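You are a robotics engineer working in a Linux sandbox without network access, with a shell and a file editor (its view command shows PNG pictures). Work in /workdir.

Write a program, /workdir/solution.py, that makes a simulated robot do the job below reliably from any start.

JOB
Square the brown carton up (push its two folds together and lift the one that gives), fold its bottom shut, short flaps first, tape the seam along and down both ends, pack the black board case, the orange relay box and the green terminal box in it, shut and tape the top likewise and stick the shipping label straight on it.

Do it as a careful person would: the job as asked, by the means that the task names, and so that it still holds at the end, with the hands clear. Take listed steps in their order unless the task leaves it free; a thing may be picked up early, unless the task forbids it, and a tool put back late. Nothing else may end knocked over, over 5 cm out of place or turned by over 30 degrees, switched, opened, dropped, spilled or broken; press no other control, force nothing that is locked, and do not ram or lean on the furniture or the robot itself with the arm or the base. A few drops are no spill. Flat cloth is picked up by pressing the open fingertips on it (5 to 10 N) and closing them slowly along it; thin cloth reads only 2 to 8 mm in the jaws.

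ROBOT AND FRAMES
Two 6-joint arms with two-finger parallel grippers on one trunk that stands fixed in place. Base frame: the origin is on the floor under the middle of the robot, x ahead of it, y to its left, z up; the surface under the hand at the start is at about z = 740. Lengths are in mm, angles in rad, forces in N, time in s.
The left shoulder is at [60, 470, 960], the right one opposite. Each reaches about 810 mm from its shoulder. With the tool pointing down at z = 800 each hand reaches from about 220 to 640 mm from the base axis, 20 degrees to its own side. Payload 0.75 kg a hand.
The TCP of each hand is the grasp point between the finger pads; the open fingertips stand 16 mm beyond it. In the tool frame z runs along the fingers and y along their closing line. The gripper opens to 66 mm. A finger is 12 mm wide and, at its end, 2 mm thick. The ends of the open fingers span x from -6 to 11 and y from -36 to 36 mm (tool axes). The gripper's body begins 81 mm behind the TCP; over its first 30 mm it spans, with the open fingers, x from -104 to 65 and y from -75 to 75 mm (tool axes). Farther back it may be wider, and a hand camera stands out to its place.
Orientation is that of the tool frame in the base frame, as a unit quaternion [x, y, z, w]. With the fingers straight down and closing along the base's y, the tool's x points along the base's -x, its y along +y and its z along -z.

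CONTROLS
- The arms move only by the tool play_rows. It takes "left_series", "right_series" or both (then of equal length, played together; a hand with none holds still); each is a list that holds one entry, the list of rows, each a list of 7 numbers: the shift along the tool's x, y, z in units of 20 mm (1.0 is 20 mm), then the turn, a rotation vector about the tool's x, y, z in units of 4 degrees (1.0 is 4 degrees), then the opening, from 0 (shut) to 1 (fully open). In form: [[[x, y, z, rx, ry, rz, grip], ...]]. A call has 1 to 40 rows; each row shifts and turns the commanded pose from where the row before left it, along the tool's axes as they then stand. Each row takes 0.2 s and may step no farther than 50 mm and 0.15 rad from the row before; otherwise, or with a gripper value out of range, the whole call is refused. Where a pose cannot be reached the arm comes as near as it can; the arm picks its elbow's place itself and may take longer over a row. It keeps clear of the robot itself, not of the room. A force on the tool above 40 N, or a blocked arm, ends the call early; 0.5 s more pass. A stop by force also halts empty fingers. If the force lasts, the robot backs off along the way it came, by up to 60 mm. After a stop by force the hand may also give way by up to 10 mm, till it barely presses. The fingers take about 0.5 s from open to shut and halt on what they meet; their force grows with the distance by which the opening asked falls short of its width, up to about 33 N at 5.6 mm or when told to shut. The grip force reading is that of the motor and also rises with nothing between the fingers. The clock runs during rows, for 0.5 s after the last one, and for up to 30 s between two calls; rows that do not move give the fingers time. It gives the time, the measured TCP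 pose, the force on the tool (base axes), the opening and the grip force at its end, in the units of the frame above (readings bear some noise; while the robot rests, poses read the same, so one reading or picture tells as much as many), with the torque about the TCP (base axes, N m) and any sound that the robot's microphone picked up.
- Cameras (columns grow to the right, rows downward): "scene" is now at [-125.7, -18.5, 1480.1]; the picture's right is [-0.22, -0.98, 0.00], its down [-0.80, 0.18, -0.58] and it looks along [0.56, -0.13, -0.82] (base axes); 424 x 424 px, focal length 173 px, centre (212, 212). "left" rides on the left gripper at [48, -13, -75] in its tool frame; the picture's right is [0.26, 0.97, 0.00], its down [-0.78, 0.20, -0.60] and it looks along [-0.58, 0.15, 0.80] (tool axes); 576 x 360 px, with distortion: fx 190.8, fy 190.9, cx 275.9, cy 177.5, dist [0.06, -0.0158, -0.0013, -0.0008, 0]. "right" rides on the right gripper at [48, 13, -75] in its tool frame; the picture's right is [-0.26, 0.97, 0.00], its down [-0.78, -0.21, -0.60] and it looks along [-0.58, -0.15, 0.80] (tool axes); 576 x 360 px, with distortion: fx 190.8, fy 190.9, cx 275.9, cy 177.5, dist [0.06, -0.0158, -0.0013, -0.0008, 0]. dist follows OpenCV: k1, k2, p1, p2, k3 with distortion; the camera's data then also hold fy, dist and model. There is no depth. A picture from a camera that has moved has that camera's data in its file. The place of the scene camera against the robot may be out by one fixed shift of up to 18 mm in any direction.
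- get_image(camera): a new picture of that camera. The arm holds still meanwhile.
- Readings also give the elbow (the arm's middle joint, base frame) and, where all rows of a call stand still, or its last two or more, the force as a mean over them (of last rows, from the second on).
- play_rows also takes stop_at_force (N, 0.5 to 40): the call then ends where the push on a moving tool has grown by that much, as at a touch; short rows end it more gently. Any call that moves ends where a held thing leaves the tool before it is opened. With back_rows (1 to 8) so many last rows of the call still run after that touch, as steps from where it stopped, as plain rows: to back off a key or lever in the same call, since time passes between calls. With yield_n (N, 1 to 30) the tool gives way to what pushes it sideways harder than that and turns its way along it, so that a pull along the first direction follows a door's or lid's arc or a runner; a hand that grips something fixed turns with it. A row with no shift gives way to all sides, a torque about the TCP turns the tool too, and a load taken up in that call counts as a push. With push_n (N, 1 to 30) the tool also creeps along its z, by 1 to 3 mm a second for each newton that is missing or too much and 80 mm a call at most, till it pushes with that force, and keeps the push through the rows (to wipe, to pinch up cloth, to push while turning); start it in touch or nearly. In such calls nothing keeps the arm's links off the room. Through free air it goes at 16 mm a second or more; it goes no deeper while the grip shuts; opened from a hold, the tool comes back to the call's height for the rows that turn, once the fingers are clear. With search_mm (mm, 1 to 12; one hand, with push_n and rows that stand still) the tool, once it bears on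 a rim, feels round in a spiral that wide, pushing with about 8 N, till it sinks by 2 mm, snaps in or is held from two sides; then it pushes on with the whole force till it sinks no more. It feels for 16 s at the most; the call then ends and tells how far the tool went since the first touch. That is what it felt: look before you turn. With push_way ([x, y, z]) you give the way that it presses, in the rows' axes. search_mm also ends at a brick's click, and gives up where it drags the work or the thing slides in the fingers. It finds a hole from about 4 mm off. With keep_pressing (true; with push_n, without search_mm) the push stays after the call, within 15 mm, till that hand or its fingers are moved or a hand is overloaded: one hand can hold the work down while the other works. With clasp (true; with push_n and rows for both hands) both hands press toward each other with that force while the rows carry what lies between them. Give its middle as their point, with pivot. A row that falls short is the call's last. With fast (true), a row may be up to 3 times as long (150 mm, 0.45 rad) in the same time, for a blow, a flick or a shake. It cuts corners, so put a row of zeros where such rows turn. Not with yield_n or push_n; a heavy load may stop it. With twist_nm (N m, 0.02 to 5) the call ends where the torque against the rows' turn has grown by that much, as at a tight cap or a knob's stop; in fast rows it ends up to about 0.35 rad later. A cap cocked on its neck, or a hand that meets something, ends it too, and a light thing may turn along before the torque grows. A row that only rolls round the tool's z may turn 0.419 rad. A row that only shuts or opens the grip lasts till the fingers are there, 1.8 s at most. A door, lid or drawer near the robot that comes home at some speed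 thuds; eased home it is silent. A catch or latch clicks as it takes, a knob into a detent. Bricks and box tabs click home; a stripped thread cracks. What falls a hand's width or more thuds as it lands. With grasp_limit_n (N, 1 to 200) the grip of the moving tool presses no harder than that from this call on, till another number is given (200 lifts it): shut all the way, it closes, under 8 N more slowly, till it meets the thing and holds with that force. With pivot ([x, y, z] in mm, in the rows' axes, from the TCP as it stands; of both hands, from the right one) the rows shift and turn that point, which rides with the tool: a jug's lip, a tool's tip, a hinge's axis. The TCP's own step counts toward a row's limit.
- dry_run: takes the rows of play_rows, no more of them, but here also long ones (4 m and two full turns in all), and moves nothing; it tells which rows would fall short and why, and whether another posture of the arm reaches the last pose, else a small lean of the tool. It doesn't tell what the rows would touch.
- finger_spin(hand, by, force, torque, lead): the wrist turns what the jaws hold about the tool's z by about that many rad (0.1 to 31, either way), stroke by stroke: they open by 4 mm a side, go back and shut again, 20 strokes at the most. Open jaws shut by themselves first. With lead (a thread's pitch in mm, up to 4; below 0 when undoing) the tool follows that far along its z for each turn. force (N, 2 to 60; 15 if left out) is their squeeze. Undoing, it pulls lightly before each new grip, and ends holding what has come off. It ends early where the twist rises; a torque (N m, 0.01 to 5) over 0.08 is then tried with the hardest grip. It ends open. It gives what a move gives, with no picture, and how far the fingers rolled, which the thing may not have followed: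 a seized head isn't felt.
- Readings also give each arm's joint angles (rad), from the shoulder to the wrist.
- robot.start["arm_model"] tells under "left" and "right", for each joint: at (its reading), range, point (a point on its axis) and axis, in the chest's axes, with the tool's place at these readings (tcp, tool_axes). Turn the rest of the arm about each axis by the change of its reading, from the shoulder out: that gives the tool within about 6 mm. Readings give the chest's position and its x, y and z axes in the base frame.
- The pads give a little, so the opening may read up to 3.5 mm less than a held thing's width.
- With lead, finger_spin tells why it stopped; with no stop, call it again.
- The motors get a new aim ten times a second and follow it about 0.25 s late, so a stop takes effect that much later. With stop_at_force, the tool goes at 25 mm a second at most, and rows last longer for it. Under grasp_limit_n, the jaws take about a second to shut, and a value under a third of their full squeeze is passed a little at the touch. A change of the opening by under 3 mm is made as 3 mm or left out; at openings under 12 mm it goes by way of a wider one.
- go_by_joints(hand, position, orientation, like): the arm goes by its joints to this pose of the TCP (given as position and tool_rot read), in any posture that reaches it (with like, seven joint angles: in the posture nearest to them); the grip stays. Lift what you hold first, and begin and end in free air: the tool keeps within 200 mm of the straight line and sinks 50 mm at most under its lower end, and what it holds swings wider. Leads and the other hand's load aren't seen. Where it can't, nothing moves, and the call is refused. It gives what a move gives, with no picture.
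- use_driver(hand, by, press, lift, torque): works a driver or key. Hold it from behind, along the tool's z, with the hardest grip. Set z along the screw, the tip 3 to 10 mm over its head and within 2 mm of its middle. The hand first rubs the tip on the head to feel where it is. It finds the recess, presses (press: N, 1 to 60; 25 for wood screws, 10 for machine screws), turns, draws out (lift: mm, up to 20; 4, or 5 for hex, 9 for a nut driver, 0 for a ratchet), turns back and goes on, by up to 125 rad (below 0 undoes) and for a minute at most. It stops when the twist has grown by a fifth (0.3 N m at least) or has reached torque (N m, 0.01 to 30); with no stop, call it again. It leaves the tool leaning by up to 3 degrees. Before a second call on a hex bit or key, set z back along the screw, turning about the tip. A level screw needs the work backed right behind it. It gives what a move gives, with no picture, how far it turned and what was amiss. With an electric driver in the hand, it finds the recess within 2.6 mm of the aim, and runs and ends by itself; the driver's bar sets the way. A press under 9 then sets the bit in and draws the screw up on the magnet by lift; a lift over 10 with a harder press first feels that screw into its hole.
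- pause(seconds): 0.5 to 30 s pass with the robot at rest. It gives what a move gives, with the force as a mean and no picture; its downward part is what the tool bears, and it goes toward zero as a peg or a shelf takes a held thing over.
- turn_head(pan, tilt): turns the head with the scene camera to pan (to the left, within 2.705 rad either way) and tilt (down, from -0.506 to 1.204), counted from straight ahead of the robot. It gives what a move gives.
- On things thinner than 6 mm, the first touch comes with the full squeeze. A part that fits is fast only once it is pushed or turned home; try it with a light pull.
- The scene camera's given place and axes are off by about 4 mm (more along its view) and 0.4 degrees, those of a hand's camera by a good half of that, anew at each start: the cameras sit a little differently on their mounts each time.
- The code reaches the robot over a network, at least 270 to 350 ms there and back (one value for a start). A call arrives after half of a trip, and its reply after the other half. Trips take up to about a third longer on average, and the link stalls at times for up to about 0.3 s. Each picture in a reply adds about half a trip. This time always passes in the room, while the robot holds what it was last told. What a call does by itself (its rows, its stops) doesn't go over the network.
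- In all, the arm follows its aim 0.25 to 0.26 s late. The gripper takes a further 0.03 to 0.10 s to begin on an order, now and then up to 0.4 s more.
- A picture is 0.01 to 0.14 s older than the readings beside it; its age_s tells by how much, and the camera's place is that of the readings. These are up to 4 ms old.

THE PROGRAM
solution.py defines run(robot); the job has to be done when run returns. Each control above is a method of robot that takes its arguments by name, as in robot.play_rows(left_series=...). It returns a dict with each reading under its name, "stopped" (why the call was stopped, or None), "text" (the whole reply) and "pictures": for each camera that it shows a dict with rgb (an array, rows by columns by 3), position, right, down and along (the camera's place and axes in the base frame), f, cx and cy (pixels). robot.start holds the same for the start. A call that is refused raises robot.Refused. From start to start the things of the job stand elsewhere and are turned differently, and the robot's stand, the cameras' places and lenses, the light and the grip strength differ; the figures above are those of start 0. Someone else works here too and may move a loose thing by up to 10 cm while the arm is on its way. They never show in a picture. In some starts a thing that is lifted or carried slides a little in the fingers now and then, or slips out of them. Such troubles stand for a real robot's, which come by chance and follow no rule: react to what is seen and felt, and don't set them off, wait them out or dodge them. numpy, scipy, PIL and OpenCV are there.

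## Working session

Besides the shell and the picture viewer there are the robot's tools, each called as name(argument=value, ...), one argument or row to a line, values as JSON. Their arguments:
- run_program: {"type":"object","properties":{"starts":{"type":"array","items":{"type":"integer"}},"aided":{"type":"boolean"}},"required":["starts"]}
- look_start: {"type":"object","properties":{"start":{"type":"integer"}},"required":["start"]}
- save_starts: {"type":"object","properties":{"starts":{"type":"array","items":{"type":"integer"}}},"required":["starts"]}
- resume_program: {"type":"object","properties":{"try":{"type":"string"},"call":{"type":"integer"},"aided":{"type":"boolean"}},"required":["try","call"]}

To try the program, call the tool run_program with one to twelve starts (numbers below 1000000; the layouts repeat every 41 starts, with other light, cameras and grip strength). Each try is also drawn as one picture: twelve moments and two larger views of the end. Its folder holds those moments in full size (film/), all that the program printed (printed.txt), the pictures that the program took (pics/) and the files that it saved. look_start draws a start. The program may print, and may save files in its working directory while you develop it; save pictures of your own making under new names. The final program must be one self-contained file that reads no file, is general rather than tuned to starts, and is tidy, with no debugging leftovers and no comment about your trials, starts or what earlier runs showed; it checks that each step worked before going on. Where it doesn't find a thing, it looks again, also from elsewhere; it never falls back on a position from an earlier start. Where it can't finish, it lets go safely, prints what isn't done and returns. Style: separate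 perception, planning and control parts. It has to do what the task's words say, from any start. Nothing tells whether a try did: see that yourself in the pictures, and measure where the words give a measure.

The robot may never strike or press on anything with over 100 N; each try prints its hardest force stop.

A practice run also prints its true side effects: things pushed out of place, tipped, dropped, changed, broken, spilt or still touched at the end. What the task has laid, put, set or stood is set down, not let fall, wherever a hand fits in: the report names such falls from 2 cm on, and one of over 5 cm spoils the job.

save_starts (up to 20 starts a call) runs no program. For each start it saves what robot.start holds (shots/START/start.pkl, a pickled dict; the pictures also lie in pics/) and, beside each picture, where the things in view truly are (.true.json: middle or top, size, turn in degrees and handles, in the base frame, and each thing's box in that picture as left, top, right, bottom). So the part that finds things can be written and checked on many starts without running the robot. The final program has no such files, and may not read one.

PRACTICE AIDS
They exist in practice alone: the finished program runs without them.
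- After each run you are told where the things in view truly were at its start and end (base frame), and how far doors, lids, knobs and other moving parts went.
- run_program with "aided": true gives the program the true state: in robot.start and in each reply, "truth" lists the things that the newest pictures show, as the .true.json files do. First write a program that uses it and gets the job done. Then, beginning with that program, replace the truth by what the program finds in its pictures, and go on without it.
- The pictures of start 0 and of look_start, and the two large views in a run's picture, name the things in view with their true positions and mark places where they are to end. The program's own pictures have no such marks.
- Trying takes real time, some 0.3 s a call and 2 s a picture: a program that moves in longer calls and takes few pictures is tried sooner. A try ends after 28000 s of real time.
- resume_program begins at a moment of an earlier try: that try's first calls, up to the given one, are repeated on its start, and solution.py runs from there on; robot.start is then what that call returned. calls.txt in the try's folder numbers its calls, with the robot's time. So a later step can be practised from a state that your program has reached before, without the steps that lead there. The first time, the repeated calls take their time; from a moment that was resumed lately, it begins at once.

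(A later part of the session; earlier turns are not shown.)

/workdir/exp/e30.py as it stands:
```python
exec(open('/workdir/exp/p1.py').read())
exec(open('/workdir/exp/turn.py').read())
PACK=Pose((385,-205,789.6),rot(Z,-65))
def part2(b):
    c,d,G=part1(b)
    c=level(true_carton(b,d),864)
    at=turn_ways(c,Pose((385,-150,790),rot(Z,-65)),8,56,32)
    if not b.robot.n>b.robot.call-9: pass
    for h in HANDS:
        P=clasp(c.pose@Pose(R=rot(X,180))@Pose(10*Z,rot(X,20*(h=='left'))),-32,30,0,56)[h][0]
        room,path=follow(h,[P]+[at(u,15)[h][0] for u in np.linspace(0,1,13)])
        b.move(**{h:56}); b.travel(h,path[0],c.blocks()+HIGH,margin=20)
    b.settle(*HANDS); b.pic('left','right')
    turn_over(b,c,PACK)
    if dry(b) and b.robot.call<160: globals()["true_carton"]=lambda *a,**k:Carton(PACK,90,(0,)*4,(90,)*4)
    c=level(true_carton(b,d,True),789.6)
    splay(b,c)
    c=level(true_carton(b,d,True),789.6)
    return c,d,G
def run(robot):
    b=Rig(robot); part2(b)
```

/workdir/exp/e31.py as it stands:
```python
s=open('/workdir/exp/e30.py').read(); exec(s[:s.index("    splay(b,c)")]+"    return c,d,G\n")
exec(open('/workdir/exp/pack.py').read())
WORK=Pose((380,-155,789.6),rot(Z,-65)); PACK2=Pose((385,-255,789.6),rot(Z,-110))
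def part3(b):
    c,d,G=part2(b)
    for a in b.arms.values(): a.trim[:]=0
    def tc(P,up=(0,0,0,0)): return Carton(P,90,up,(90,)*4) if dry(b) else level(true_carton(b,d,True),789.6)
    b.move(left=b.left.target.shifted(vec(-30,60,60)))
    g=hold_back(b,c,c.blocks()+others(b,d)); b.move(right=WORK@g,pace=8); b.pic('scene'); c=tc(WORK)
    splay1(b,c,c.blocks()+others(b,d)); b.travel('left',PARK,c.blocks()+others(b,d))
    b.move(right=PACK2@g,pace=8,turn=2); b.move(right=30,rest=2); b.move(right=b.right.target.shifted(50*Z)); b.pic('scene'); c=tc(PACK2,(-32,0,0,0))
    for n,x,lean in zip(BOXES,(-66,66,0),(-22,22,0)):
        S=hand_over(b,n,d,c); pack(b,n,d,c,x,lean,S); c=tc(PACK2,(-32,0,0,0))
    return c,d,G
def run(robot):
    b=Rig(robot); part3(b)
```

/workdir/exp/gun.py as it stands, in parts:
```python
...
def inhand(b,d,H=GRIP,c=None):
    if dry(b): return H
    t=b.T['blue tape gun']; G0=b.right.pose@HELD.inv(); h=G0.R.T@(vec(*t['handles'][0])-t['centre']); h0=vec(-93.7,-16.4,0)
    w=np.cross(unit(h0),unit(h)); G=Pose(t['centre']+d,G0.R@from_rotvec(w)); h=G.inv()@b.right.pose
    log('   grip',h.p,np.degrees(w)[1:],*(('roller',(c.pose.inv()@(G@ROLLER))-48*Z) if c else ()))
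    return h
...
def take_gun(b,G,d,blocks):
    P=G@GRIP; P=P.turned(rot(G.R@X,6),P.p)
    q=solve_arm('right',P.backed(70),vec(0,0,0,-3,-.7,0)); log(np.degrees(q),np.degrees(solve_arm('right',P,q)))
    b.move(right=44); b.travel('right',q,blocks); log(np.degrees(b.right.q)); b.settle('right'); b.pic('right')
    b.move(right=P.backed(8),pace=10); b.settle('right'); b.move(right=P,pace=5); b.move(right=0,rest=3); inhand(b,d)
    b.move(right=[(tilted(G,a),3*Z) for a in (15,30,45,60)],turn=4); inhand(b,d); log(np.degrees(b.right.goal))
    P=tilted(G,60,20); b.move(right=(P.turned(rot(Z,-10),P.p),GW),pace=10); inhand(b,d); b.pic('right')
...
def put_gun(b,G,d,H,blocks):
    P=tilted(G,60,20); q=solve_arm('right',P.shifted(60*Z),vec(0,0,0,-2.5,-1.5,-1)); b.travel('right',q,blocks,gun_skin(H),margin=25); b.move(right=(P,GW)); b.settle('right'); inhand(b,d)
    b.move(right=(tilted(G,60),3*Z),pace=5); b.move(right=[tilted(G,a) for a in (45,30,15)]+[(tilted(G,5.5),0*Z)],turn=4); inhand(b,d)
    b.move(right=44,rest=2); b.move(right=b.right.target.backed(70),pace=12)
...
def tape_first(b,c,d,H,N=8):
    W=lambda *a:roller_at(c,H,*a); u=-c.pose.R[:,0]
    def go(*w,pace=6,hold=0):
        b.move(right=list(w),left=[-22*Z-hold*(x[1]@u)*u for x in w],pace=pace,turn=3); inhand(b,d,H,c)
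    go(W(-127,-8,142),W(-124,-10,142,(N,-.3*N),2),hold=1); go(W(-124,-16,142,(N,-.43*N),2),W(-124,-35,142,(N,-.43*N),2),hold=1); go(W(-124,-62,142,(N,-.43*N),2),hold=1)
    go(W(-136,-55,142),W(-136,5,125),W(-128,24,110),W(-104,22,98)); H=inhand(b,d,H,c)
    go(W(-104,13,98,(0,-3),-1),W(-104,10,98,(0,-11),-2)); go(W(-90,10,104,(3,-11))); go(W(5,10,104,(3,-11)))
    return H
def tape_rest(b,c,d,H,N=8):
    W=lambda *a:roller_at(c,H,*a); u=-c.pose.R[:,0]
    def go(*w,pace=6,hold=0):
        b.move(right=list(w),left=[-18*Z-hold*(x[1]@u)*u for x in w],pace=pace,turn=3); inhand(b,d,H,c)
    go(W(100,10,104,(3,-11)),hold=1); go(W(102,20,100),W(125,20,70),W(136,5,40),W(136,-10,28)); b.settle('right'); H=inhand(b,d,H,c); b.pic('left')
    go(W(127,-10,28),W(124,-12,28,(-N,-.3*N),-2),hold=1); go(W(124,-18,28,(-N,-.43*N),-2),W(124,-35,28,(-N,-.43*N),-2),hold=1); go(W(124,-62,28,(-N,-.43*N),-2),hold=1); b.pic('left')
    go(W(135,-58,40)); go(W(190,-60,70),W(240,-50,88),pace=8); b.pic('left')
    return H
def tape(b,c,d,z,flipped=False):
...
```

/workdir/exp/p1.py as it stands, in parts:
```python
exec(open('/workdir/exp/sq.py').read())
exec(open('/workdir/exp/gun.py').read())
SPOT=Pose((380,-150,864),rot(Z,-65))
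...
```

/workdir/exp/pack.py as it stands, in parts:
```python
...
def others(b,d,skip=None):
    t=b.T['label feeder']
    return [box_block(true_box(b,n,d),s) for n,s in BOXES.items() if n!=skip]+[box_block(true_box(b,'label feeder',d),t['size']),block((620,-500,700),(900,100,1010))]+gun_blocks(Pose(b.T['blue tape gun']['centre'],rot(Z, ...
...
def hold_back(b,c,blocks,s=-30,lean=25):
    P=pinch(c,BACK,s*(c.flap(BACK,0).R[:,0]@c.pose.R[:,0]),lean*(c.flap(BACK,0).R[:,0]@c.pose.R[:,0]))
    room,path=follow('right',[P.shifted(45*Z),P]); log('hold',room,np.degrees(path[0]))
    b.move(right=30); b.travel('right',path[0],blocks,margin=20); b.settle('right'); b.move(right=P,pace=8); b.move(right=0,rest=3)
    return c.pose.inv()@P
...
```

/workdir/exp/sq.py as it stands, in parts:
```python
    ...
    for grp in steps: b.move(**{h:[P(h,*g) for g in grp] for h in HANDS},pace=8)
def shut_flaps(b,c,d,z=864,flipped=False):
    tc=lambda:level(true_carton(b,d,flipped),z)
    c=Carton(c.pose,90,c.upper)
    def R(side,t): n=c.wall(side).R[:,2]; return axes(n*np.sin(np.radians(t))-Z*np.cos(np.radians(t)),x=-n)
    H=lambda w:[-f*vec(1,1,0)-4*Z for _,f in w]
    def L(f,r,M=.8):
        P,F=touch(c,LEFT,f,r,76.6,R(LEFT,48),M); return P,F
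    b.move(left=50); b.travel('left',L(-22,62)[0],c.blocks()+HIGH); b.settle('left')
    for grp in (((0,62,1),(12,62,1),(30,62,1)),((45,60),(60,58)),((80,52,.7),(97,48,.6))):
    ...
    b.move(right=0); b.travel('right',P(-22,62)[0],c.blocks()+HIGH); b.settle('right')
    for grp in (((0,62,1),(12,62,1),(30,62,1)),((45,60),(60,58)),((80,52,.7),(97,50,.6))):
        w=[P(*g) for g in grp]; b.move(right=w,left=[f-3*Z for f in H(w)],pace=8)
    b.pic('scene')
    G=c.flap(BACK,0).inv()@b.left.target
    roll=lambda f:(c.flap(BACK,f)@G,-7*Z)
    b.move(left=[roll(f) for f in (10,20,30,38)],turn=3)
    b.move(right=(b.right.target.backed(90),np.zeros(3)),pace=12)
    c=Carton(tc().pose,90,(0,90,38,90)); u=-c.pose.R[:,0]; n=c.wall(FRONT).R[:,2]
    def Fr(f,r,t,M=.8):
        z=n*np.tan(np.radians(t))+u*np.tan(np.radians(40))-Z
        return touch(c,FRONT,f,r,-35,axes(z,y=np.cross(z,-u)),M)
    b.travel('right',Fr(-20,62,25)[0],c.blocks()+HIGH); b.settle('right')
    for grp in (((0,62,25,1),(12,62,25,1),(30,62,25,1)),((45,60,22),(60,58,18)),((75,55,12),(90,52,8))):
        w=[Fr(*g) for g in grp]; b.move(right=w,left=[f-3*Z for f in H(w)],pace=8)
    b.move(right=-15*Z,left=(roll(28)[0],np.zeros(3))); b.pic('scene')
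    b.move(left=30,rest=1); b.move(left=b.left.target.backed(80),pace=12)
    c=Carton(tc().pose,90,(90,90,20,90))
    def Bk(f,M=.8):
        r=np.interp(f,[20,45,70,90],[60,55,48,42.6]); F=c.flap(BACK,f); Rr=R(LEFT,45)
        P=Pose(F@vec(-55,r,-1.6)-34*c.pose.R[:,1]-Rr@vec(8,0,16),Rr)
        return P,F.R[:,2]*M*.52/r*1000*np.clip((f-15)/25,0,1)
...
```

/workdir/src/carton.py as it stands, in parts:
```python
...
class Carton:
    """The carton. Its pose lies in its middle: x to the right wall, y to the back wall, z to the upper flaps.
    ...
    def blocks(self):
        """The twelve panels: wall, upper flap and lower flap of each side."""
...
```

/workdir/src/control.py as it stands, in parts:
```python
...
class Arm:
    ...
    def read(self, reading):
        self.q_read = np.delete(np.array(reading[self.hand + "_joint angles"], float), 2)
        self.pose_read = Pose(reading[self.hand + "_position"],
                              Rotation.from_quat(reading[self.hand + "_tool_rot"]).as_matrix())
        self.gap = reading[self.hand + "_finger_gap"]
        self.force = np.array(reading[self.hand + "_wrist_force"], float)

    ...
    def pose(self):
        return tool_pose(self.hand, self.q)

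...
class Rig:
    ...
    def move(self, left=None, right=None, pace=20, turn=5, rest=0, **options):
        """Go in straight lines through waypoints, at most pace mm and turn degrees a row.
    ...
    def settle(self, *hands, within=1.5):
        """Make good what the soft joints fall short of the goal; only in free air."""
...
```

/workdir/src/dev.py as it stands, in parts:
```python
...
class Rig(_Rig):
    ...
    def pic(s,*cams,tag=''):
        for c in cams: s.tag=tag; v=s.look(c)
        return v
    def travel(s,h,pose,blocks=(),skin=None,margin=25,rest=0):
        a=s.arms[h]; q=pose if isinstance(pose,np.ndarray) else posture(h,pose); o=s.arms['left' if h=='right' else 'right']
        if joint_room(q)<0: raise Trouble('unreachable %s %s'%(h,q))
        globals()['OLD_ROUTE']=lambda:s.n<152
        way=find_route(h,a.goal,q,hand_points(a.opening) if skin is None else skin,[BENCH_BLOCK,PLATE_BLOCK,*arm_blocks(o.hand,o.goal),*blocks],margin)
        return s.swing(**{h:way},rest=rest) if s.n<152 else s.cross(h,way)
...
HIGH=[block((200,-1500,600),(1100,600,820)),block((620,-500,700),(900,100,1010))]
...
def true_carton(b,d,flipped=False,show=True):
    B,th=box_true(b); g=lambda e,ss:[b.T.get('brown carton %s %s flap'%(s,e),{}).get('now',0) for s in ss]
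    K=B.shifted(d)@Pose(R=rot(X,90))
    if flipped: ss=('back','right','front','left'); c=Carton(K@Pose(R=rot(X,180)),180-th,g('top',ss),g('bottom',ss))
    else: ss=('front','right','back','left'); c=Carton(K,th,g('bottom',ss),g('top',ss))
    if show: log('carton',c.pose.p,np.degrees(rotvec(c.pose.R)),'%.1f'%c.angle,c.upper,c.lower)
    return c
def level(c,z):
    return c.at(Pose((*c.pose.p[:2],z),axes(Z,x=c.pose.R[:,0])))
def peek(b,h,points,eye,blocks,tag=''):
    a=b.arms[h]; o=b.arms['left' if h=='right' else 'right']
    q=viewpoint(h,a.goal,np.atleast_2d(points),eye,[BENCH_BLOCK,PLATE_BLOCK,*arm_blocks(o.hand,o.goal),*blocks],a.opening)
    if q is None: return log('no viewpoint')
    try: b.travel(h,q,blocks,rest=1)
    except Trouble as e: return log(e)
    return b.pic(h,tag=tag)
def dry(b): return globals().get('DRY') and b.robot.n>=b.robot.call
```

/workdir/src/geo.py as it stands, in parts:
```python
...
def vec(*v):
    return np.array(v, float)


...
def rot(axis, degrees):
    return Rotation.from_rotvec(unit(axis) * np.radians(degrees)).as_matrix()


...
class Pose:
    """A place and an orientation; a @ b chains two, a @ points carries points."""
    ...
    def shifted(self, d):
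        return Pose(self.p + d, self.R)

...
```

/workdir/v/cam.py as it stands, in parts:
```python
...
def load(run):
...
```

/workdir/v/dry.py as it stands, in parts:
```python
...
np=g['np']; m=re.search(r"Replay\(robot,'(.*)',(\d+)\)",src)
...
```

View /workdir/v/a.png

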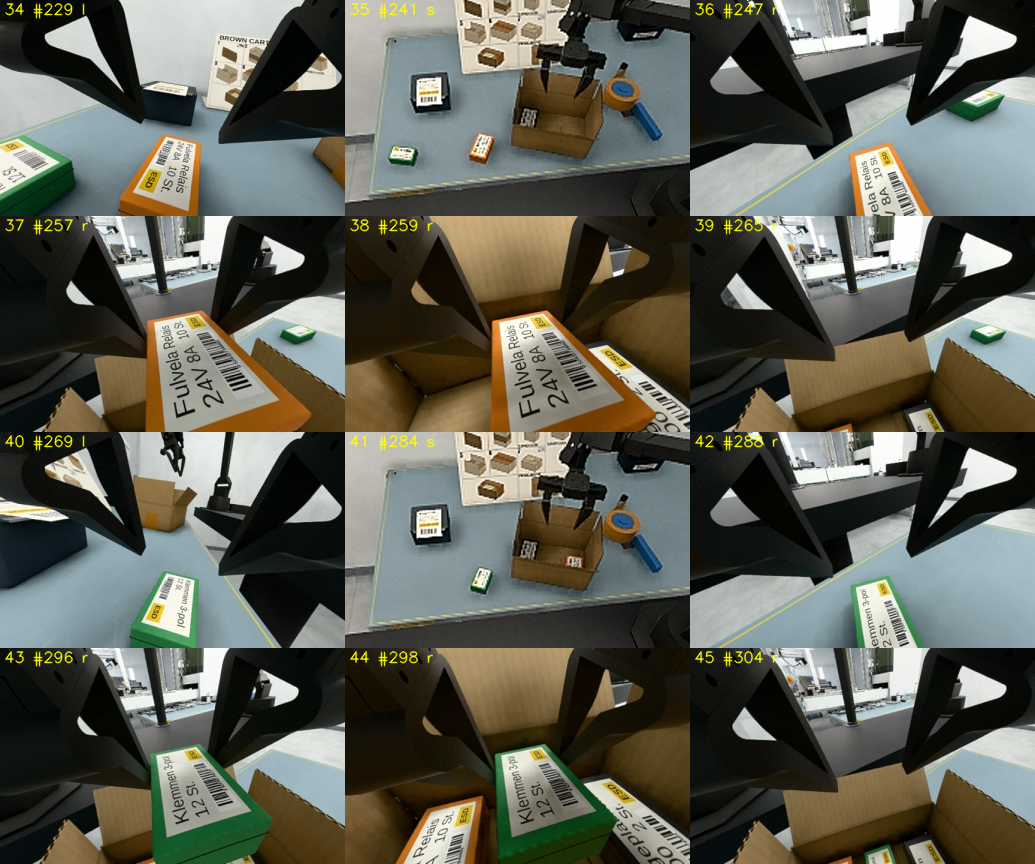

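```bash
cd /workdir && cat v/a4.py; python3 - <<'E'
import re
s=open('exp/sq.py').read()
s=s.replace("def shut_flaps(b,c,d,z=864,flipped=False):","def shut_flaps(b,c,d,z=864,flipped=False,front=0):")
s=s.replace("c=Carton(tc().pose,90,(0,90,38,90));","c=Carton(tc().pose,90,(front,90,38,90));")
s=s.replace("b.travel('right',Fr(-20,62,25)[0],c.blocks()+HIGH); b.settle('right')\n","b.travel('right',Fr(front-20,62,25-front*.5)[0],c.blocks()+HIGH); b.settle('right')\n    if front: b.move(right=[Fr(f,62,25-f*.5) for f in (front,front/2)],pace=8)\n")
open('exp/sq.py','w').write(s)
s=open('exp/gun.py').read()
s=s.replace("W(-124,-62,142","W(-124,-DEEP,142").replace("W(124,-62,28","W(124,-DEEP,28").replace("W(-136,-55,142)","W(-136,7-DEEP,142)").replace("W(135,-58,40)); go(W(190,-60,70),W(240,-50,88)","W(135,4-DEEP,40)); go(W(190,2-DEEP,70),W(240,12-DEEP,88)")
s="DEEP=62\n"+s
open('exp/gun.py','w').write(s)
E
cat > exp/e32.py <<'E'
s=open('/workdir/exp/e31.py').read(); exec(s[:s.index("def run")])
WORK2=Pose((388,-155,789.6),rot(Z,-65))
def part4(b):
    c,d,G=part3(b)
    for a in b.arms.values(): a.trim[:]=0
    globals()['DEEP']=50
    g=hold_back(b,c,c.blocks()+others(b,d),20,45); b.move(right=WORK2@g,pace=8,turn=2); b.pic('scene')
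    if dry(b): globals()["true_carton"]=lambda *a,**k:Carton(WORK2,90,(-32,0,0,0),(90,)*4)
    c=level(true_carton(b,d,True),789.6)
    c=shut_flaps(b,c,d,789.6,True,-32)
    t=b.T['blue tape gun']; G=Pose(t['centre'],rot(Z,t['yaw'])).shifted(d); globals()['HELD']=GRIP
    if dry(b): globals()["true_carton"]=lambda *a,**k:Carton(WORK2,90,(90,)*4,(90,)*4)
    c=Carton(c.pose,90,(90,)*4,(90,)*4)
    take_gun(b,G,d,c.blocks()+HIGH)
    H=tape(b,c,d,789.6,True)
    b.pic('scene'); c=level(true_carton(b,d,True),789.6); blocks=c.blocks()+HIGH
    put_gun(b,G,d,H,blocks)
    b.move(left=66); peek(b,'left',c.pose@np.array([(-113,0,50),(-113,0,-50)]),c.pose@vec(-230,0,90),blocks)
    peek(b,'right',c.pose@np.array([(113,0,50),(113,0,-50)]),c.pose@vec(240,0,90),blocks)
    return c,d,G
def run(robot):
    b=Rig(robot); part4(b)
E
./mk exp/e32.py 054_start17 304 && timeout 280 python3 v/dry.py 1 2>&1 | grep -v "^{" | cut -c1-110 | tail -90
```

```text
from audit import *
use('sq','gun')
for x,y,yaw in ((385,-170,-70),(385,-190,-70),(385,-150,-60),(385,-170,-60),(370,-170,-60),(385,-150,-50),(400,-150,-50)):
  for z in (864,792):
    b=Ideal(); c=Carton(Pose((x,y,z),rot(Z,yaw))); g['true_carton']=lambda *a:c
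    P=g['pinch'](c,BACK,25,52); put(b,'left',g['PARK']); r,path=follow('right',[P]); put(b,'right',path[0])
    try:
        g['shut_flaps'](b,c,0,z); G=Pose((449,-533,769),rot(Z,5)); g['log']=lambda *a:0; g['take_gun'](b,G,0,c.blocks()); g['tape'](b,c,0,z); e=''
    except Trouble as t: e=t
    R={}
    for s in b.report():
        w=s.split(); 
        for kv in w[1:]:
            k,v=kv.split('='); key=w[0].split(':')[0][:3]+w[0][-1]+k
            if float(v)<R.get(key,(1e9,))[0]: R[key]=(float(v),w[0].split(':')[1][:-1])
    print(z,x,y,yaw,e,' '.join('%s=%.0f@%s'%(k,*v) for k,v in R.items()))
22:53:24
#304 pic right 
hold 0.7181750257121848 [  4.5   4.9 117.2  55.5  51.3 -99.4]
#305 R(340 -239 964) e(0 0 0)0 F(1 1 -5) g58.1   
#306 R(446 -311 953) e(0 0 0)0 F(1 1 -5) g58.1   
#307 R(446 -311 908) e(0 0 0)0 F(1 1 -5) g58.1   
#308 R(446 -311 908) e(0 0 0)0 F(1 1 -5) g58.1   
#309 R(471 -151 908) e(0 0 0)0 F(1 1 -5) g58.1   
#310 pic scene 
#311 L(324 496 1268) e(0 0 0)0 F(2 0 0)   
#312 L(394 14 899) e(0 0 0)0 F(2 0 0)   
#313 L(417 -36 898) e(0 0 0)0 F(2 0 0) R(471 -151 908) e(0 0 0)0 F(1 1 -5) g58.1   
#314 L(428 -60 880) e(0 0 0)0 F(2 0 0) R(471 -151 908) e(0 0 0)0 F(1 1 -5) g58.1   
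#315 L(428 -59 846) e(0 0 0)0 F(2 0 0) R(471 -151 908) e(0 0 0)0 F(1 1 -5) g58.1   
#316 L(428 -59 846) e(0 0 0)0 F(2 0 0) R(471 -151 908) e(0 0 0)0 F(1 1 -5) g58.1   
#317 pic left 
#318 R(471 -151 908) e(0 0 0)0 F(1 1 -5) g58.1   
#319 R(486 -183 943) e(0 0 0)0 F(1 1 -5) g58.1   
#320 R(486 -183 943) e(0 0 0)0 F(1 1 -5) g58.1   
#321 R(465 -285 899) e(0 0 0)0 F(1 1 -5) g58.1   
#322 L(428 -59 846) e(0 0 0)0 F(2 0 0) R(437 -237 898) e(0 0 0)0 F(1 1 -5) g58.1   
#323 L(428 -59 846) e(0 0 0)0 F(2 0 0) R(413 -219 880) e(0 0 0)0 F(1 1 -5) g58.1   
#324 L(428 -59 846) e(0 0 0)0 F(2 0 0) R(407 -220 846) e(0 0 0)0 F(1 1 -5) g58.1   
#325 pic scene 
#326 L(423 -61 845) e(0 0 0)0 F(2 0 0)   
#327 R(434 -278 910) e(0 0 0)0 F(1 1 -5) g58.1   
#328 R(283 -252 883) e(0 0 0)0 F(1 1 -5) g58.1   
#329 R(283 -252 883) e(0 0 0)0 F(1 1 -5) g58.1   

#329 R(283 -252 883) e(0 0 0)0 F(1 1 -5) g58.1   
Traceback (most recent call last):
  File "/workdir/v/dry.py", line 21, in <module>
    try: g['_run'](R)
         ~~~~~~~~~^^^
  File "solution.py", line 972, in run
    b=Rig(robot); part4(b)
                  ~~~~~^^^
  File "solution.py", line 960, in part4
    c=shut_flaps(b,c,d,789.6,True,-32)
  File "<string>", line 120, in shut_flaps
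  File "solution.py", line 356, in move
    raise Trouble("the %s arm cannot reach %s" % (hand, pose.p.round()))
Trouble: the right arm cannot reach [ 309. -236.  909.]
```

```bash
cd /workdir && python3 - <<'E'
s=open('exp/sq.py').read()
s=s.replace("b.travel('right',Fr(front-20,62,25-front*.5)[0],c.blocks()+HIGH); b.settle('right')\n    if front: b.move(right=[Fr(f,62,25-f*.5) for f in (front,front/2)],pace=8)\n","b.travel('right',Fr(-20,62,25)[0].shifted((n*1.3+.2*Z)*front),c.blocks()+HIGH); b.settle('right')\n    if front: b.move(right=Fr(-20,60,25),pace=8)\n")
open('exp/sq.py','w').write(s)
E
./mk exp/e32.py 054_start17 304 && timeout 280 python3 v/dry.py 1 2>&1 | grep -v "^{" | cut -c1-110 | tail -n +29 | cut -c1-70 | tail -70
```

```text
22:53:44
#341 L(362 -100 856) e(0 0 0)0 F(2 0 0) R(381 -201 857) e(0 0 0)0 F(1 
#342 L(362 -100 856) e(0 0 0)0 F(2 0 0) R(381 -201 857) e(0 0 0)0 F(1 
#343 R(397 -258 925) e(0 0 0)0 F(1 1 -5) g58.1   
#344 pic scene 
#345 pic right 
[ -18.3   15.4  117.8 -172.8  -49.5  -29.1] [ -17.2   25.4  120.  -170
#346 R(397 -258 925) e(0 0 0)0 F(1 1 -5) g58.1   
#347 R(577 -563 943) e(0 0 0)0 F(1 1 -5) g58.1   
#348 R(567 -528 918) e(0 0 0)0 F(1 1 -5) g58.1   
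#349 R(395 -561 830) e(0 0 0)0 F(1 1 -5) g58.1   
[ -18.3   15.4  117.8 -172.8  -49.5  -29.1]
#350 pic right 
#351 R(395 -555 768) e(0 0 0)0 F(1 1 -5) g58.1   
#352 R(395 -554 760) e(0 0 0)0 F(1 1 -5) g58.1   
#353 R(395 -554 760) e(0 0 0)0 F(1 1 -5) g58.1   
#354 R(399 -593 789) e(0 0 0)0 F(1 1 -5) g58.1   
[ -39.6   48.6   89.9 -142.7  -92.   -62.4]
#355 R(399 -593 809) e(0 0 0)0 F(1 1 -5) g58.1   
#356 pic right 
#357 R(533 -446 926) e(0 0 0)0 F(1 1 -5) g58.1   
#358 R(529 -436 926) e(0 0 0)0 F(1 1 -5) g58.1   
#359 pic scene 
#360 L(362 -100 856) e(0 0 0)0 F(2 0 0) R(522 -422 924) e(0 0 0)0 F(1 
#361 L(362 -100 856) e(0 0 0)0 F(2 0 0) R(522 -422 899) e(0 0 0)0 F(1 
#362 L(362 -100 856) e(0 0 0)0 F(2 0 0) R(522 -422 884) e(0 0 0)0 F(1 
#363 L(362 -100 856) e(0 0 0)0 F(2 0 0) R(465 -300 1051) e(0 0 0)0 F(1
#364 L(362 -100 856) e(0 0 0)0 F(2 0 0) R(465 -300 1051) e(0 0 0)0 F(1
#365 L(362 -100 856) e(0 0 0)0 F(2 0 0) R(465 -300 1039) e(0 0 0)0 F(1
#366 L(362 -100 856) e(0 0 0)0 F(2 0 0) R(468 -305 1031) e(0 0 0)0 F(1
#367 L(362 -100 856) e(0 0 0)0 F(2 0 0) R(428 -219 1031) e(0 0 0)0 F(1
#368 pic left 
#369 pic scene 
#370 L(358 -90 867) e(0 0 0)0 F(2 0 0)   
#371 L(340 -52 909) e(0 0 0)0 F(2 0 0)   
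#372 L(340 -52 909) e(0 0 0)0 F(2 0 0)   
#373 L(407 -34 884) e(0 0 0)0 F(2 0 0)   
#374 L(407 -34 854) e(0 0 0)0 F(2 0 0)   
#375 L(407 -34 854) e(0 0 0)0 F(2 0 0)   
#376 L(407 -34 854) e(0 0 0)0 F(2 0 0) R(387 -133 1031) e(0 0 0)0 F(1 
#377 L(407 -34 854) e(0 0 0)0 F(2 0 0) R(272 115 950) e(0 0 0)0 F(1 1 
#378 L(407 -34 854) e(0 0 0)0 F(2 0 0) R(272 115 950) e(0 0 0)0 F(1 1 
#379 pic left 
#380 L(407 -34 854) e(0 0 0)0 F(2 0 0) R(277 104 948) e(0 0 0)0 F(1 1 
#381 L(407 -34 854) e(0 0 0)0 F(2 0 0) R(277 104 925) e(0 0 0)0 F(1 1 
#382 L(407 -34 854) e(0 0 0)0 F(2 0 0) R(277 104 910) e(0 0 0)0 F(1 1 
#383 pic left 
#384 L(407 -34 854) e(0 0 0)0 F(2 0 0) R(285 88 944) e(0 0 0)0 F(1 1 -
#385 L(407 -34 854) e(0 0 0)0 F(2 0 0) R(306 43 998) e(0 0 0)0 F(1 1 -
#386 pic left 
#387 R(361 -75 1107) e(0 0 0)0 F(1 1 -5) g58.1   
#388 L(410 -22 862) e(0 0 0)0 F(2 0 0)   
#389 L(425 27 894) e(0 0 0)0 F(2 0 0)   
#390 pic scene 
#391 R(399 -593 869) e(0 0 0)0 F(1 1 -5) g58.1   
#392 R(399 -593 869) e(0 0 0)0 F(1 1 -5) g58.1   
#393 R(399 -593 809) e(0 0 0)0 F(1 1 -5) g58.1   
#394 R(399 -593 789) e(0 0 0)0 F(1 1 -5) g58.1   
#395 R(395 -556 764) e(0 0 0)0 F(1 1 -5) g58.1   
#396 R(395 -556 764) e(0 0 0)0 F(1 1 -5) g58.1   
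#397 R(396 -563 834) e(0 0 0)0 F(1 1 -5) g58.1   
#398 L(425 27 894) e(0 0 0)0 F(2 0 0)   
#399 L(297 -8 900) e(0 0 0)0 F(2 0 0)   
#400 pic left 
#401 R(589 -553 928) e(0 0 0)0 F(1 1 -5) g58.1   
#402 R(618 -602 974) e(0 0 0)0 F(1 1 -5) g58.1   
#403 R(476 -321 884) e(0 0 0)0 F(1 1 -5) g58.1   
#404 R(476 -321 884) e(0 0 0)0 F(1 1 -5) g58.1   
#405 pic right 

#405 pic right 
```

resume_program(
  try="054_start17",
  call=304,
  aided=true,
)

```text
start 17: the program ran to its end; ended at 1025 s after 115 calls; force stops 0; side effects: none; picture: runs/055_start17/film.png
truly, at the start (base frame, mm): brown carton middle [425.0, -135.0, 742.0], turned -90.0 degrees; black board case middle [479.0, 236.0, 753.0], turned 173.0 degrees; brown carton inside top [383.0, -135.0, 818.0], turned -90.0 degrees; orange relay box middle [367.0, 69.0, 757.0], turned 174.0 degrees; green terminal box middle [341.0, 196.0, 755.0], turned 75.0 degrees; shipping label middle [535.0, 110.0, 815.0], turned -90.0 degrees; brown carton back bottom flap middle [339.0, -285.0, 751.0], turned to 0.0 degrees (shut 90.0, open 0.0); brown carton front bottom flap middle [339.0, -135.0, 742.0], turned to 0.0 degrees (shut 90.0, open 0.0); brown carton back wall middle [425.0, -285.0, 751.0], turned to 178.0 degrees (shut 90.0, open 0.0); brown carton left bottom flap middle [343.0, -100.0, 748.0], turned to 0.0 degrees (shut 90.0, open 0.0); brown carton left wall middle [425.0, -100.0, 748.0], turned to 2.0 degrees (shut 90.0, open 0.0); brown carton back top flap middle [511.0, -285.0, 751.0], turned to 0.0 degrees (shut 90.0, open 0.0); brown carton front top flap middle [511.0, -135.0, 742.0], turned to 0.0 degrees (shut 90.0, open 0.0); brown carton left top flap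 middle [507.0, -100.0, 748.0], turned to 0.0 degrees (shut 90.0, open 0.0); label feeder middle [561.0, 110.0, 777.0], turned -90.0 degrees; blue tape gun middle [449.0, -533.0, 769.0], turned 5.0 degrees
truly, at the end (base frame, mm): brown carton middle [462.0, -118.0, 790.0], turned -62.0 degrees; shipping label middle [535.0, 110.0, 815.0], turned -90.0 degrees; brown carton left top flap middle [360.0, -89.0, 834.0], turned to 89.9 degrees (shut 90.0, open 0.0); brown carton left wall middle [342.0, -56.0, 790.0], turned to 89.8 degrees (shut 90.0, open 0.0); brown carton right top flap middle [429.0, -219.0, 834.0], turned to 89.9 degrees (shut 90.0, open 0.0); brown carton right wall middle [447.0, -253.0, 790.0], turned to 89.8 degrees (shut 90.0, open 0.0); brown carton back top flap middle [361.0, -173.0, 838.0], turned to 89.9 degrees (shut 90.0, open 0.0); brown carton front top flap middle [429.0, -136.0, 838.0], turned to 90.2 degrees (shut 90.0, open 0.0); brown carton back wall middle [327.0, -191.0, 790.0], turned to 90.2 degrees (shut 90.0, open 0.0); blue tape gun middle [459.0, -542.0, 769.0], turned 6.0 degrees; label feeder middle [561.0, 110.0, 777.0], turned -90.0 degrees; carton leaflet middle [774.0, -210.0, 873.0], turned -90.0 degrees
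truly, parts that move: brown carton back bottom flap turns from 90 (shut) to 0 (open) degrees: 0 at the start, 0 to 90 on the way, 90 at the end; brown carton front bottom flap turns from 90 (shut) to 0 (open) degrees: 0 at the start, 0 to 89.9 on the way, 89.9 at the end; brown carton back wall turns from 90 (shut) to 0 (open) degrees: 178 at the start, 90.1 to 178 on the way, 90.2 at the end; brown carton left bottom flap turns from 90 (shut) to 0 (open) degrees: 0 at the start, 0 to 89.7 on the way, 89.7 at the end; brown carton left wall turns from 90 (shut) to 0 (open) degrees: 2 at the start, 2 to 89.9 on the way, 89.8 at the end; brown carton back top flap turns from 90 (shut) to 0 (open) degrees: 0 at the start, -32.4 to 90.3 on the way, 89.9 at the end; brown carton front top flap turns from 90 (shut) to 0 (open) degrees: 0 at the start, -0.4 to 90.3 on the way, 90.2 at the end; brown carton left top flap turns from 90 (shut) to 0 (open) degrees: 0 at the start, 0 to 99.7 on the way, 89.9 at the end
```

```bash
cd /workdir && ./lgg 304 | cut -c1-175 | tail -n +3 | awk 'NR>8' && python3 v/show.py last 3 0.6 -15:
```

```text
#309 R(446 -307 910) e(2 -0 2)1 F(0 0 4) g30.3 
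#310 R(445 -307 908) e(1 -0 0)1 F(3 -0 2) g2.4 
#311 R(472 -149 910) e(2 -0 3)1 F(-11 -5 -2) g2.4 |carton (462 -123 792) y-65 t91 
carton [ 392.5 -155.2 791.3] [ 0.4 -0.4 -64.5] 91.8 [-32.3 -0. 0.1 0. ] [89.8 89.7 89.8 89.7]
#313 L(321 494 1266) e(-4 -2 -2)0 F(-3 1 -8) g50.0 
#314 L(397 13 899) e(0 -1 1)0 F(2 -1 3) g50.0 
#315 L(419 -37 894) e(-1 -1 -3)1 F(-10 12 2) g50.0 R(473 -149 908) e(3 -0 1)1 F(-5 -8 3) g2.4 LT=34 
#316 L(430 -58 874) e(-1 2 -7)1 F(-8 12 4) g50.0 R(473 -149 909) e(3 -0 1)1 F(-5 -4 3) g2.4 LT=66 |carton (462 -123 790) y-65 t90 
#317 L(432 -60 844) e(0 -1 -2)1 F(2 -1 5) g50.0 R(473 -149 909) e(3 -0 1)1 F(-8 -2 2) g2.4 LT=100 
#318 L(431 -60 843) e(-0 -2 -3)1 F(2 -1 6) g2.7 R(473 -149 908) e(3 -0 -0)1 F(-2 -1 -0) g2.4 FT=1 
#320 R(472 -148 908) e(3 1 0)1 F(-2 -1 1) g30.3 
#321 R(486 -178 946) e(1 2 3)1 F(3 2 -5) g30.3 
carton [ 392.5 -155.2 790. ] [ -0. 0. -64.5] 91.8 [-32.3 -0. 1.2 98.7] [89.8 89.7 89.8 89.7]
#322 R(487 -178 950) e(2 2 7)1 F(-0 0 -4) 
#323 R(473 -284 902) e(2 1 3)1 F(1 -1 4) 
#324 R(470 -284 898) e(-1 1 -2)0 F(1 -0 2) 
#325 R(471 -284 900) e(0 1 0)0 F(-10 0 1) 
#326 L(432 -60 843) e(1 -1 -3)0 F(-4 4 9) g2.7 R(444 -237 899) e(1 -0 1)0 F(13 -1 -2) RT=28 
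#327 L(428 -63 844) e(-3 -4 -3)1 F(2 -2 8) g2.7 R(423 -223 884) e(5 -3 3)1 F(14 -0 -1) RT=52 |carton (456 -126 790) y-68 t90 
#328 L(429 -62 843) e(-2 -3 -3)1 F(2 -2 7) g2.7 R(411 -218 847) e(-1 2 1)0 F(1 0 7) RT=96 
#330 L(421 -65 843) e(-6 -4 -1)3 F(-1 0 14) g8.2 FT=31 
#331 R(441 -278 911) e(1 0 1)0 F(2 1 -6) RT=82 
carton [ 384.9 -154. 791. ] [ -0. 0. -67.] 91.7 [-32.2 81.9 30.9 99.5] [89.9 89.7 89.8 89.7]
#332 R(265 -251 903) e(0 -0 2)0 F(1 -1 4) 
#333 R(264 -251 902) e(0 0 0)0 F(1 -1 4) 
#334 R(301 -234 906) e(-2 1 -0)0 F(-8 -3 1) BT=-15 
#335 L(424 -62 843) e(-2 -1 -1)4 F(1 9 13) g8.5 R(348 -213 907) e(0 -1 0)1 F(-13 -8 7) BT=19 Lw=89.2 |carton (463 -120 790) y-63 t90 
#336 L(424 -62 844) e(-2 -1 -1)3 F(0 2 13) g8.5 R(370 -201 885) e(1 2 1)1 F(-7 -1 8) BT=53 Lw=89.9 RT=87 
#337 L(424 -62 844) e(-2 -1 -1)3 F(-4 4 12) g8.5 R(379 -197 857) e(3 3 0)1 F(-4 -0 8) BT=89 RT=90 
#338 L(426 -61 846) e(2 -0 0)2 F(5 -9 -10) g6.5 R(379 -198 856) e(3 2 -0)0 F(-1 -1 13) BT=90 FT=23 LT=97 
#340 L(433 -58 851) e(8 3 5)1 F(5 -5 -3) g30.3 FT=15 
#341 L(379 -17 894) e(1 -1 2)0 F(6 -10 -6) g30.3 LT=90 
carton [ 393. -153.3 790. ] [ -0. 0. -61.9] 90.1 [90.3 90. 14.8 90. ] [90. 89.7 89.9 89.7]
#342 L(377 -17 893) e(-1 -1 0)0 F(5 -8 -6) 
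#343 L(398 -82 953) e(-0 -1 -1)0 F(-8 11 -1) 
#344 L(399 -83 916) e(1 -2 1)0 F(0 -3 5) 
#345 L(399 -81 914) e(-0 1 -1)0 F(9 -15 -3) 
#346 L(359 -103 887) e(-8 -4 -3)2 F(5 -2 8) R(378 -198 856) e(2 3 -1)1 F(0 -1 14) FT=57 
#347 L(352 -106 856) e(-12 -6 -0)1 F(-3 0 18) R(379 -198 855) e(3 2 -1)1 F(2 -1 14) FT=90 
#348 L(353 -105 856) e(-12 -6 -0)1 F(-10 13 28) R(379 -198 856) e(2 2 -1)0 F(0 0 4) 
#349 R(390 -254 926) e(1 3 1)0 F(2 1 -6) 
carton [ 393. -153.3 790. ] [ -0. 0. -61.9] 90.1 [90.3 90. 90.3 90. ] [90. 89.7 89.9 89.7]
[ -18.3 15.4 117.8 -172.8 -49.5 -29.1] [ -17.2 25.4 120. -170.9 -37.3 -30.6]
#352 R(391 -254 926) e(1 3 1)0 F(4 1 -5) g44.5 
#353 R(570 -576 1000) e(1 6 -5)1 F(-2 2 2) g44.5 
#354 R(569 -533 955) e(-1 7 -6)1 F(-1 0 3) g44.5 
#355 R(391 -556 826) e(-4 5 -3)2 F(1 -0 2) g44.5 
[ -18.1 15.8 118.1 -172.1 -50.2 -29.9]
#356 R(396 -561 831) e(0 -0 2)0 F(2 -0 -5) g44.5 
#357 R(394 -560 829) e(-1 1 -1)0 F(-2 2 2) g44.5 
#358 R(395 -561 828) e(-1 -0 -2)0 F(-2 2 -0) g44.5 
#360 R(395 -555 768) e(-0 -0 0)0 F(0 0 4) g44.5 
#361 R(394 -554 760) e(-0 -1 0)0 F(1 -1 4) g44.5 
#362 R(394 -555 760) e(-1 -1 -0)0 F(-6 1 6)    [-55.4 -19.2 -8.5] [ 1. -0.8]
#363 R(398 -594 788) e(-0 -0 -1)1 F(-6 6 1)    [-55.6 -19.4 -7.6] [2.8 0.2]
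[ -39.6 48.6 89.9 -142.7 -92. -62.4]
#364 R(398 -594 808) e(-1 -0 -1)2 F(6 -7 -12)    [-55.2 -19.2 -8. ] [ 3.7 -0.4]
#366 R(553 -433 931) e(0 2 3)2 F(-6 2 1)    [-59.7 -17.1 -11.1] [5.3 0.4]  [147.9 2.9 -11.6]
#367 R(553 -429 929) e(0 -0 0)1 F(-0 -1 -14) 
#368 R(553 -428 929) e(-0 1 0)0 F(8 -3 -13) 
#370 L(353 -106 856) e(-11 -6 -1)1 F(-8 12 27) R(544 -409 927) e(-1 6 1)3 F(4 -6 1) g22.8 heard: rip    [-61.2 -16.3 -10.7] [8.3 5.8]  [126.8 9.6 -25.8]
#371 L(353 -106 856) e(-12 -6 -1)1 F(-8 14 28) R(544 -407 901) e(-1 7 -1)3 F(-2 -5 2) g22.8 heard: rip, snap, rip    [-61.2 -16.2 -10.5] [8.1 6.7]  [128.1 8.3 -55.6]
#372 L(353 -106 856) e(-12 -7 -0)1 F(-9 13 28) R(544 -408 886) e(-1 7 -0)3 F(-3 -4 2) g22.8 heard: rip    [-61.8 -16.2 -10.9] [7.9 6.6]  [128.1 8.2 -70.6]
#373 L(353 -106 856) e(-12 -6 -1)1 F(-4 4 27) R(491 -312 1050) e(11 -19 -5)6 F(10 1 -9) 
#374 L(353 -106 856) e(-12 -6 -1)1 F(-4 4 27) R(480 -293 1055) e(-0 0 -0)2 F(9 2 -8)    [-62.5 -16.2 -10.4] [10.7 1.5]  [100.9 19.2 20.9]  grip [-62.5 -16.2 -10.4] [10.7 1.5] 
#375 L(353 -106 856) e(-12 -6 -1)1 F(-3 4 27) R(481 -295 1044) e(1 -0 -2)4 F(0 0 8) heard: snap, rip    [-62.1 -16.6 -10.6] [10.7 0.2]  [95.5 0.6 13.2]
#376 L(353 -106 855) e(-11 -6 -2)1 F(-3 5 27) R(480 -293 1033) e(-3 7 -5)3 F(-0 1 4) heard: rip    [-62.6 -15.7 -10.2] [11.3 0.2]  [68. -0.5 13.3]
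#377 L(353 -106 855) e(-11 -6 -2)1 F(-4 4 27) R(438 -215 1034) e(-1 2 -4)2 F(-3 -7 4) heard: rip, rip, rip    [-61.6 -16.4 -8.9] [ 8.8 -0.6]  [-19.8 -6.4 15. ]
#380 L(358 -91 866) e(-2 -0 -1)0 F(5 -9 -6) |carton (462 -118 790) y-62 t90 
#381 L(338 -51 907) e(-1 2 -2)1 F(3 -4 -4) 
carton [ 393.1 -151.4 790. ] [ -0. 0. -61.9] 90.2 [90.3 90. 90.3 90. ] [90. 89.7 89.9 89.7]
#382 L(339 -50 907) e(-1 3 -3)1 F(5 -10 -4) 
#383 L(405 -29 884) e(-0 0 -0)0 F(-8 8 2) 
#384 L(406 -29 855) e(0 0 1)0 F(0 1 5) 
#385 L(406 -30 853) e(1 -1 -1)1 F(1 1 20) 
#386 L(406 -30 854) e(1 -1 -1)1 F(-1 1 19) R(394 -130 1035) e(-0 0 -3)1 F(-1 -9 3) heard: rip, rip    [-61.3 -16. -8. ] [8.8 0.5]  [-106.6 -4.9 12.7]
#387 L(407 -31 854) e(1 -1 -1)1 F(0 0 20) R(290 61 1024) e(29 -57 70)25 F(-1 -11 -3) 
#388 L(407 -31 854) e(1 -1 -1)1 F(1 -1 21) R(260 119 958) e(-1 1 4)4 F(0 -14 -1)    [-59.8 -18.3 -4.9] [9.3 0.1]  [-150. 1.2 -15.2]
#389 R(260 118 953) e(-1 0 -2)0 F(-0 -5 -0) 
#390 R(261 118 953) e(0 -0 -2)0 F(-1 -5 -2) 
#391 R(262 118 957) e(1 -0 2)1 F(-1 -12 -1)    [-61. -18.5 -4.3] [ 9. -0.2]  [-138.9 1.5 -7.4]
#393 L(409 -29 854) e(4 1 -1)2 F(5 -5 21) R(266 102 952) e(4 -2 3)2 F(-2 8 -8) g22.4 heard: rip    [-61. -18.5 -5.1] [ 8.6 -3.5]  [-126.5 0.9 -15.8]
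#394 L(409 -29 854) e(4 1 -1)2 F(4 -4 22) R(270 100 926) e(9 -4 -1)2 F(-4 -7 1) g22.8 heard: rip, snap, rip    [-61.2 -18.1 -4.9] [ 9.1 -5. ]  [-125.7 2.7 -46.1]
#395 L(409 -29 855) e(3 0 0)2 F(4 -3 21) R(270 101 911) e(9 -4 -1)2 F(-3 -8 2) g22.8 heard: rip    [-62.3 -18.6 -4.3] [ 8.5 -5.4]  [-125.9 3.6 -62.6]
#397 L(408 -28 854) e(3 1 -0)1 F(-6 4 21) R(272 88 947) e(2 -1 -0)1 F(1 15 -12) g22.8    [-62.2 -18. -4.9] [ 9.2 -5.1]  [-145.2 1.8 -56.1]
#398 L(407 -29 853) e(2 0 -1)1 F(-4 4 19) R(295 41 1002) e(-0 1 -2)2 F(2 9 -11) g22.4 heard: snap    [-62.2 -17.3 -5.8] [12.7 -3.4]  [-246.8 12. -38.8]
#400 R(357 -72 1111) e(0 1 -2)2 F(3 12 -5) g22.4 
#401 L(408 -17 862) e(-0 0 -1)1 F(9 -10 -7) 
#402 L(421 32 894) e(-0 -0 -0)1 F(11 -8 -6) 
carton [ 393.1 -151.4 790. ] [ -0. 0. -61.9] 90.2 [89.9 89.9 90.2 89.9] [90. 89.7 89.9 89.7]
#404 R(393 -594 866) e(-6 -1 -3)1 F(1 0 -2) 
#405 R(396 -593 813) e(-3 -0 4)3 F(-6 5 5) 
#406 R(400 -593 809) e(1 0 -0)2 F(-7 4 4) 
#407 R(400 -592 808) e(1 1 -1)1 F(-7 6 4) g22.1 
#408 R(399 -593 809) e(1 1 0)1 F(7 -5 -7) g22.1    [-63.6 -17.8 -10.4] [25.2 7.3]
#409 R(397 -594 789) e(-2 -0 -0)1 F(-6 6 8) g22.8 
#410 R(395 -557 761) e(-0 -1 -4)2 F(8 -2 -7) g19.0     [-63.7 -17.7 -15.6] [2.7 0.2]
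#411 R(395 -557 762) e(-0 -1 -2)3 F(8 -2 -5) g44.2  
#412 R(395 -565 832) e(-1 -2 -2)3 F(0 -0 -6) g44.2 
#413 L(419 35 897) e(-1 2 2)1 F(5 -3 -3) 
#414 L(296 -7 899) e(2 1 -1)1 F(7 -8 -8) 
#416 R(574 -559 923) e(-1 -3 -2)3 F(3 -1 -4) g44.2 
#417 R(625 -586 1007) e(1 -2 -1)3 F(-0 0 -4) g44.2 
#418 R(452 -327 897) e(1 -3 -4)4 F(-11 -5 -0) g44.2 
last 63
```

View /workdir/v/a.png

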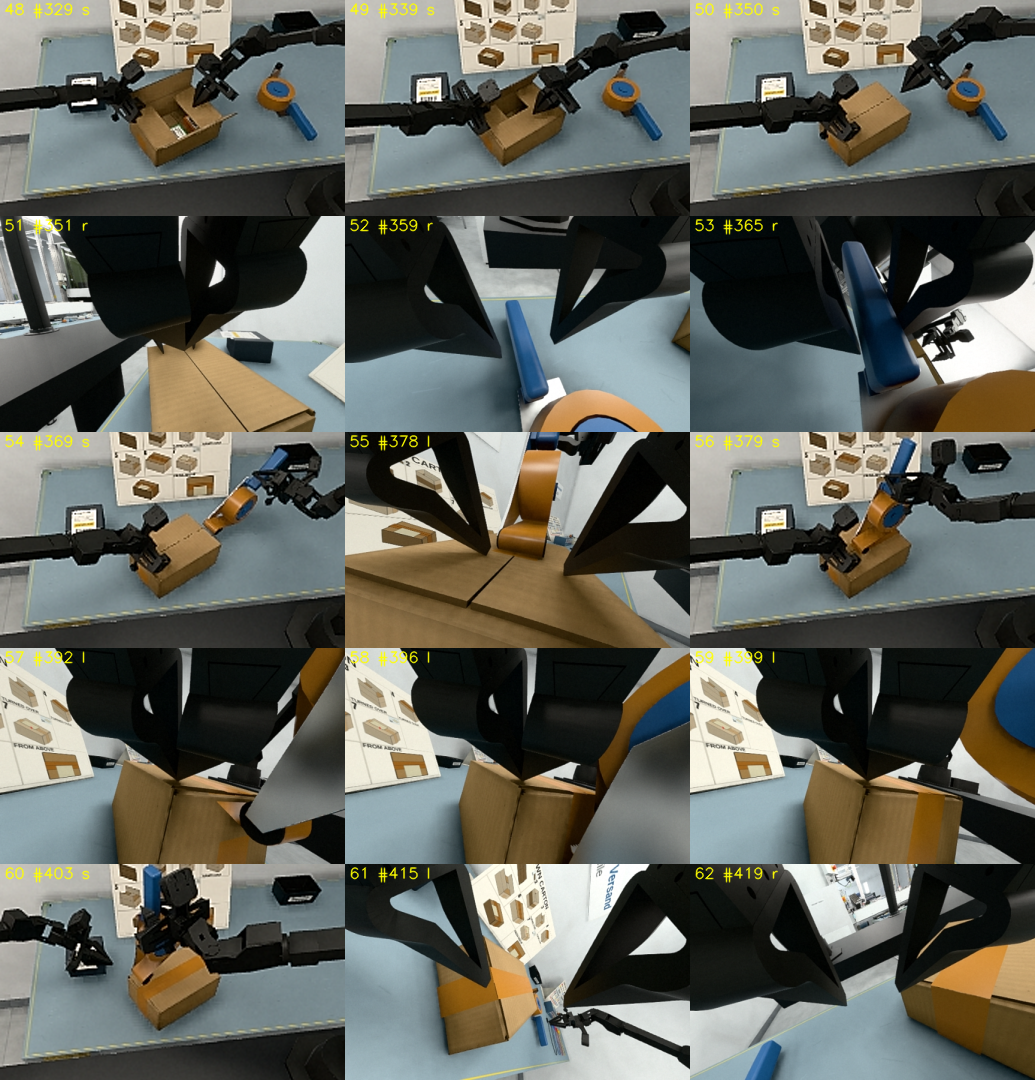

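```bash
cd /workdir && python3 - <<'E'
import json,glob
for s in (0,17,5,12,30):
    f=glob.glob('shots/%d/**/*scene*.true.json'%s,recursive=True) or glob.glob('shots/%d/*.true.json'%s)
    t=json.load(open(f[0])); t=t if isinstance(t,list) else t.get('things',t)
    for x in t:
        if 'label' in x['name']: print(s,{k:v for k,v in x.items() if k!='box'})
E
cat > /tmp/z.py <<'E'
import sys; sys.path.insert(0,'/workdir/v')
from cam import load
import cv2,numpy as np
rec=load('054'); ims=[]
for r in rec:
    if r['n'] in (193,229,269): ims.append(r['pic']['rgb'])
rec=load('055')
for r in rec:
    if r['n'] in (392,): ims.append(r['pic']['rgb'])
ims=[cv2.imdecode(np.frombuffer(i,np.uint8),1) if isinstance(i,bytes) else i for i in ims]
ims=[np.ascontiguousarray(i[::-1,::-1]) for i in ims]
cv2.imwrite('/workdir/v/a.png',np.vstack([np.hstack(ims[:2]),np.hstack(ims[2:4])])[:,:,::-1])
E
python3 /tmp/z.py; ls pics start0/pics | head
```

```text
0 {'name': 'shipping label', 'centre': [648.0, 83.0, 815.0], 'size': [76.0, 114.0, 0.0], 'yaw': -78.0, 'tilt': 0, 'foot_top_z': [814.0, 816.0]}
0 {'name': 'label feeder', 'centre': [674.0, 88.0, 777.0], 'size': [120.0, 118.0, 75.0], 'yaw': -78.0, 'tilt': 0, 'foot_top_z': [740.0, 815.0]}
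17 {'name': 'shipping label', 'centre': [535.0, 110.0, 815.0], 'size': [76.0, 114.0, 0.0], 'yaw': -90.0, 'tilt': 0, 'foot_top_z': [814.0, 816.0]}
17 {'name': 'label feeder', 'centre': [561.0, 110.0, 777.0], 'size': [120.0, 118.0, 75.0], 'yaw': -90.0, 'tilt': 0, 'foot_top_z': [740.0, 815.0]}
5 {'name': 'shipping label', 'centre': [594.0, 204.0, 815.0], 'size': [76.0, 114.0, 0.0], 'yaw': -94.0, 'tilt': 0, 'foot_top_z': [814.0, 816.0]}
5 {'name': 'label feeder', 'centre': [620.0, 202.0, 777.0], 'size': [120.0, 118.0, 75.0], 'yaw': -94.0, 'tilt': 0, 'foot_top_z': [740.0, 815.0]}
12 {'name': 'shipping label', 'centre': [541.0, 44.0, 815.0], 'size': [76.0, 114.0, 0.0], 'yaw': -76.0, 'tilt': 0, 'foot_top_z': [814.0, 816.0]}
12 {'name': 'label feeder', 'centre': [566.0, 50.0, 777.0], 'size': [120.0, 118.0, 75.0], 'yaw': -76.0, 'tilt': 0, 'foot_top_z': [740.0, 815.0]}
30 {'name': 'shipping label', 'centre': [526.0, 152.0, 815.0], 'size': [76.0, 114.0, 0.0], 'yaw': -90.0, 'tilt': 0, 'foot_top_z': [814.0, 816.0]}
30 {'name': 'label feeder', 'centre': [552.0, 152.0, 777.0], 'size': [120.0, 118.0, 75.0], 'yaw': -90.0, 'tilt': 0, 'foot_top_z': [740.0, 815.0]}
pics:

start0/pics:
000_left.json
000_left.png
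000_right.json
000_right.png
000_scene.json
000_scene.png
```

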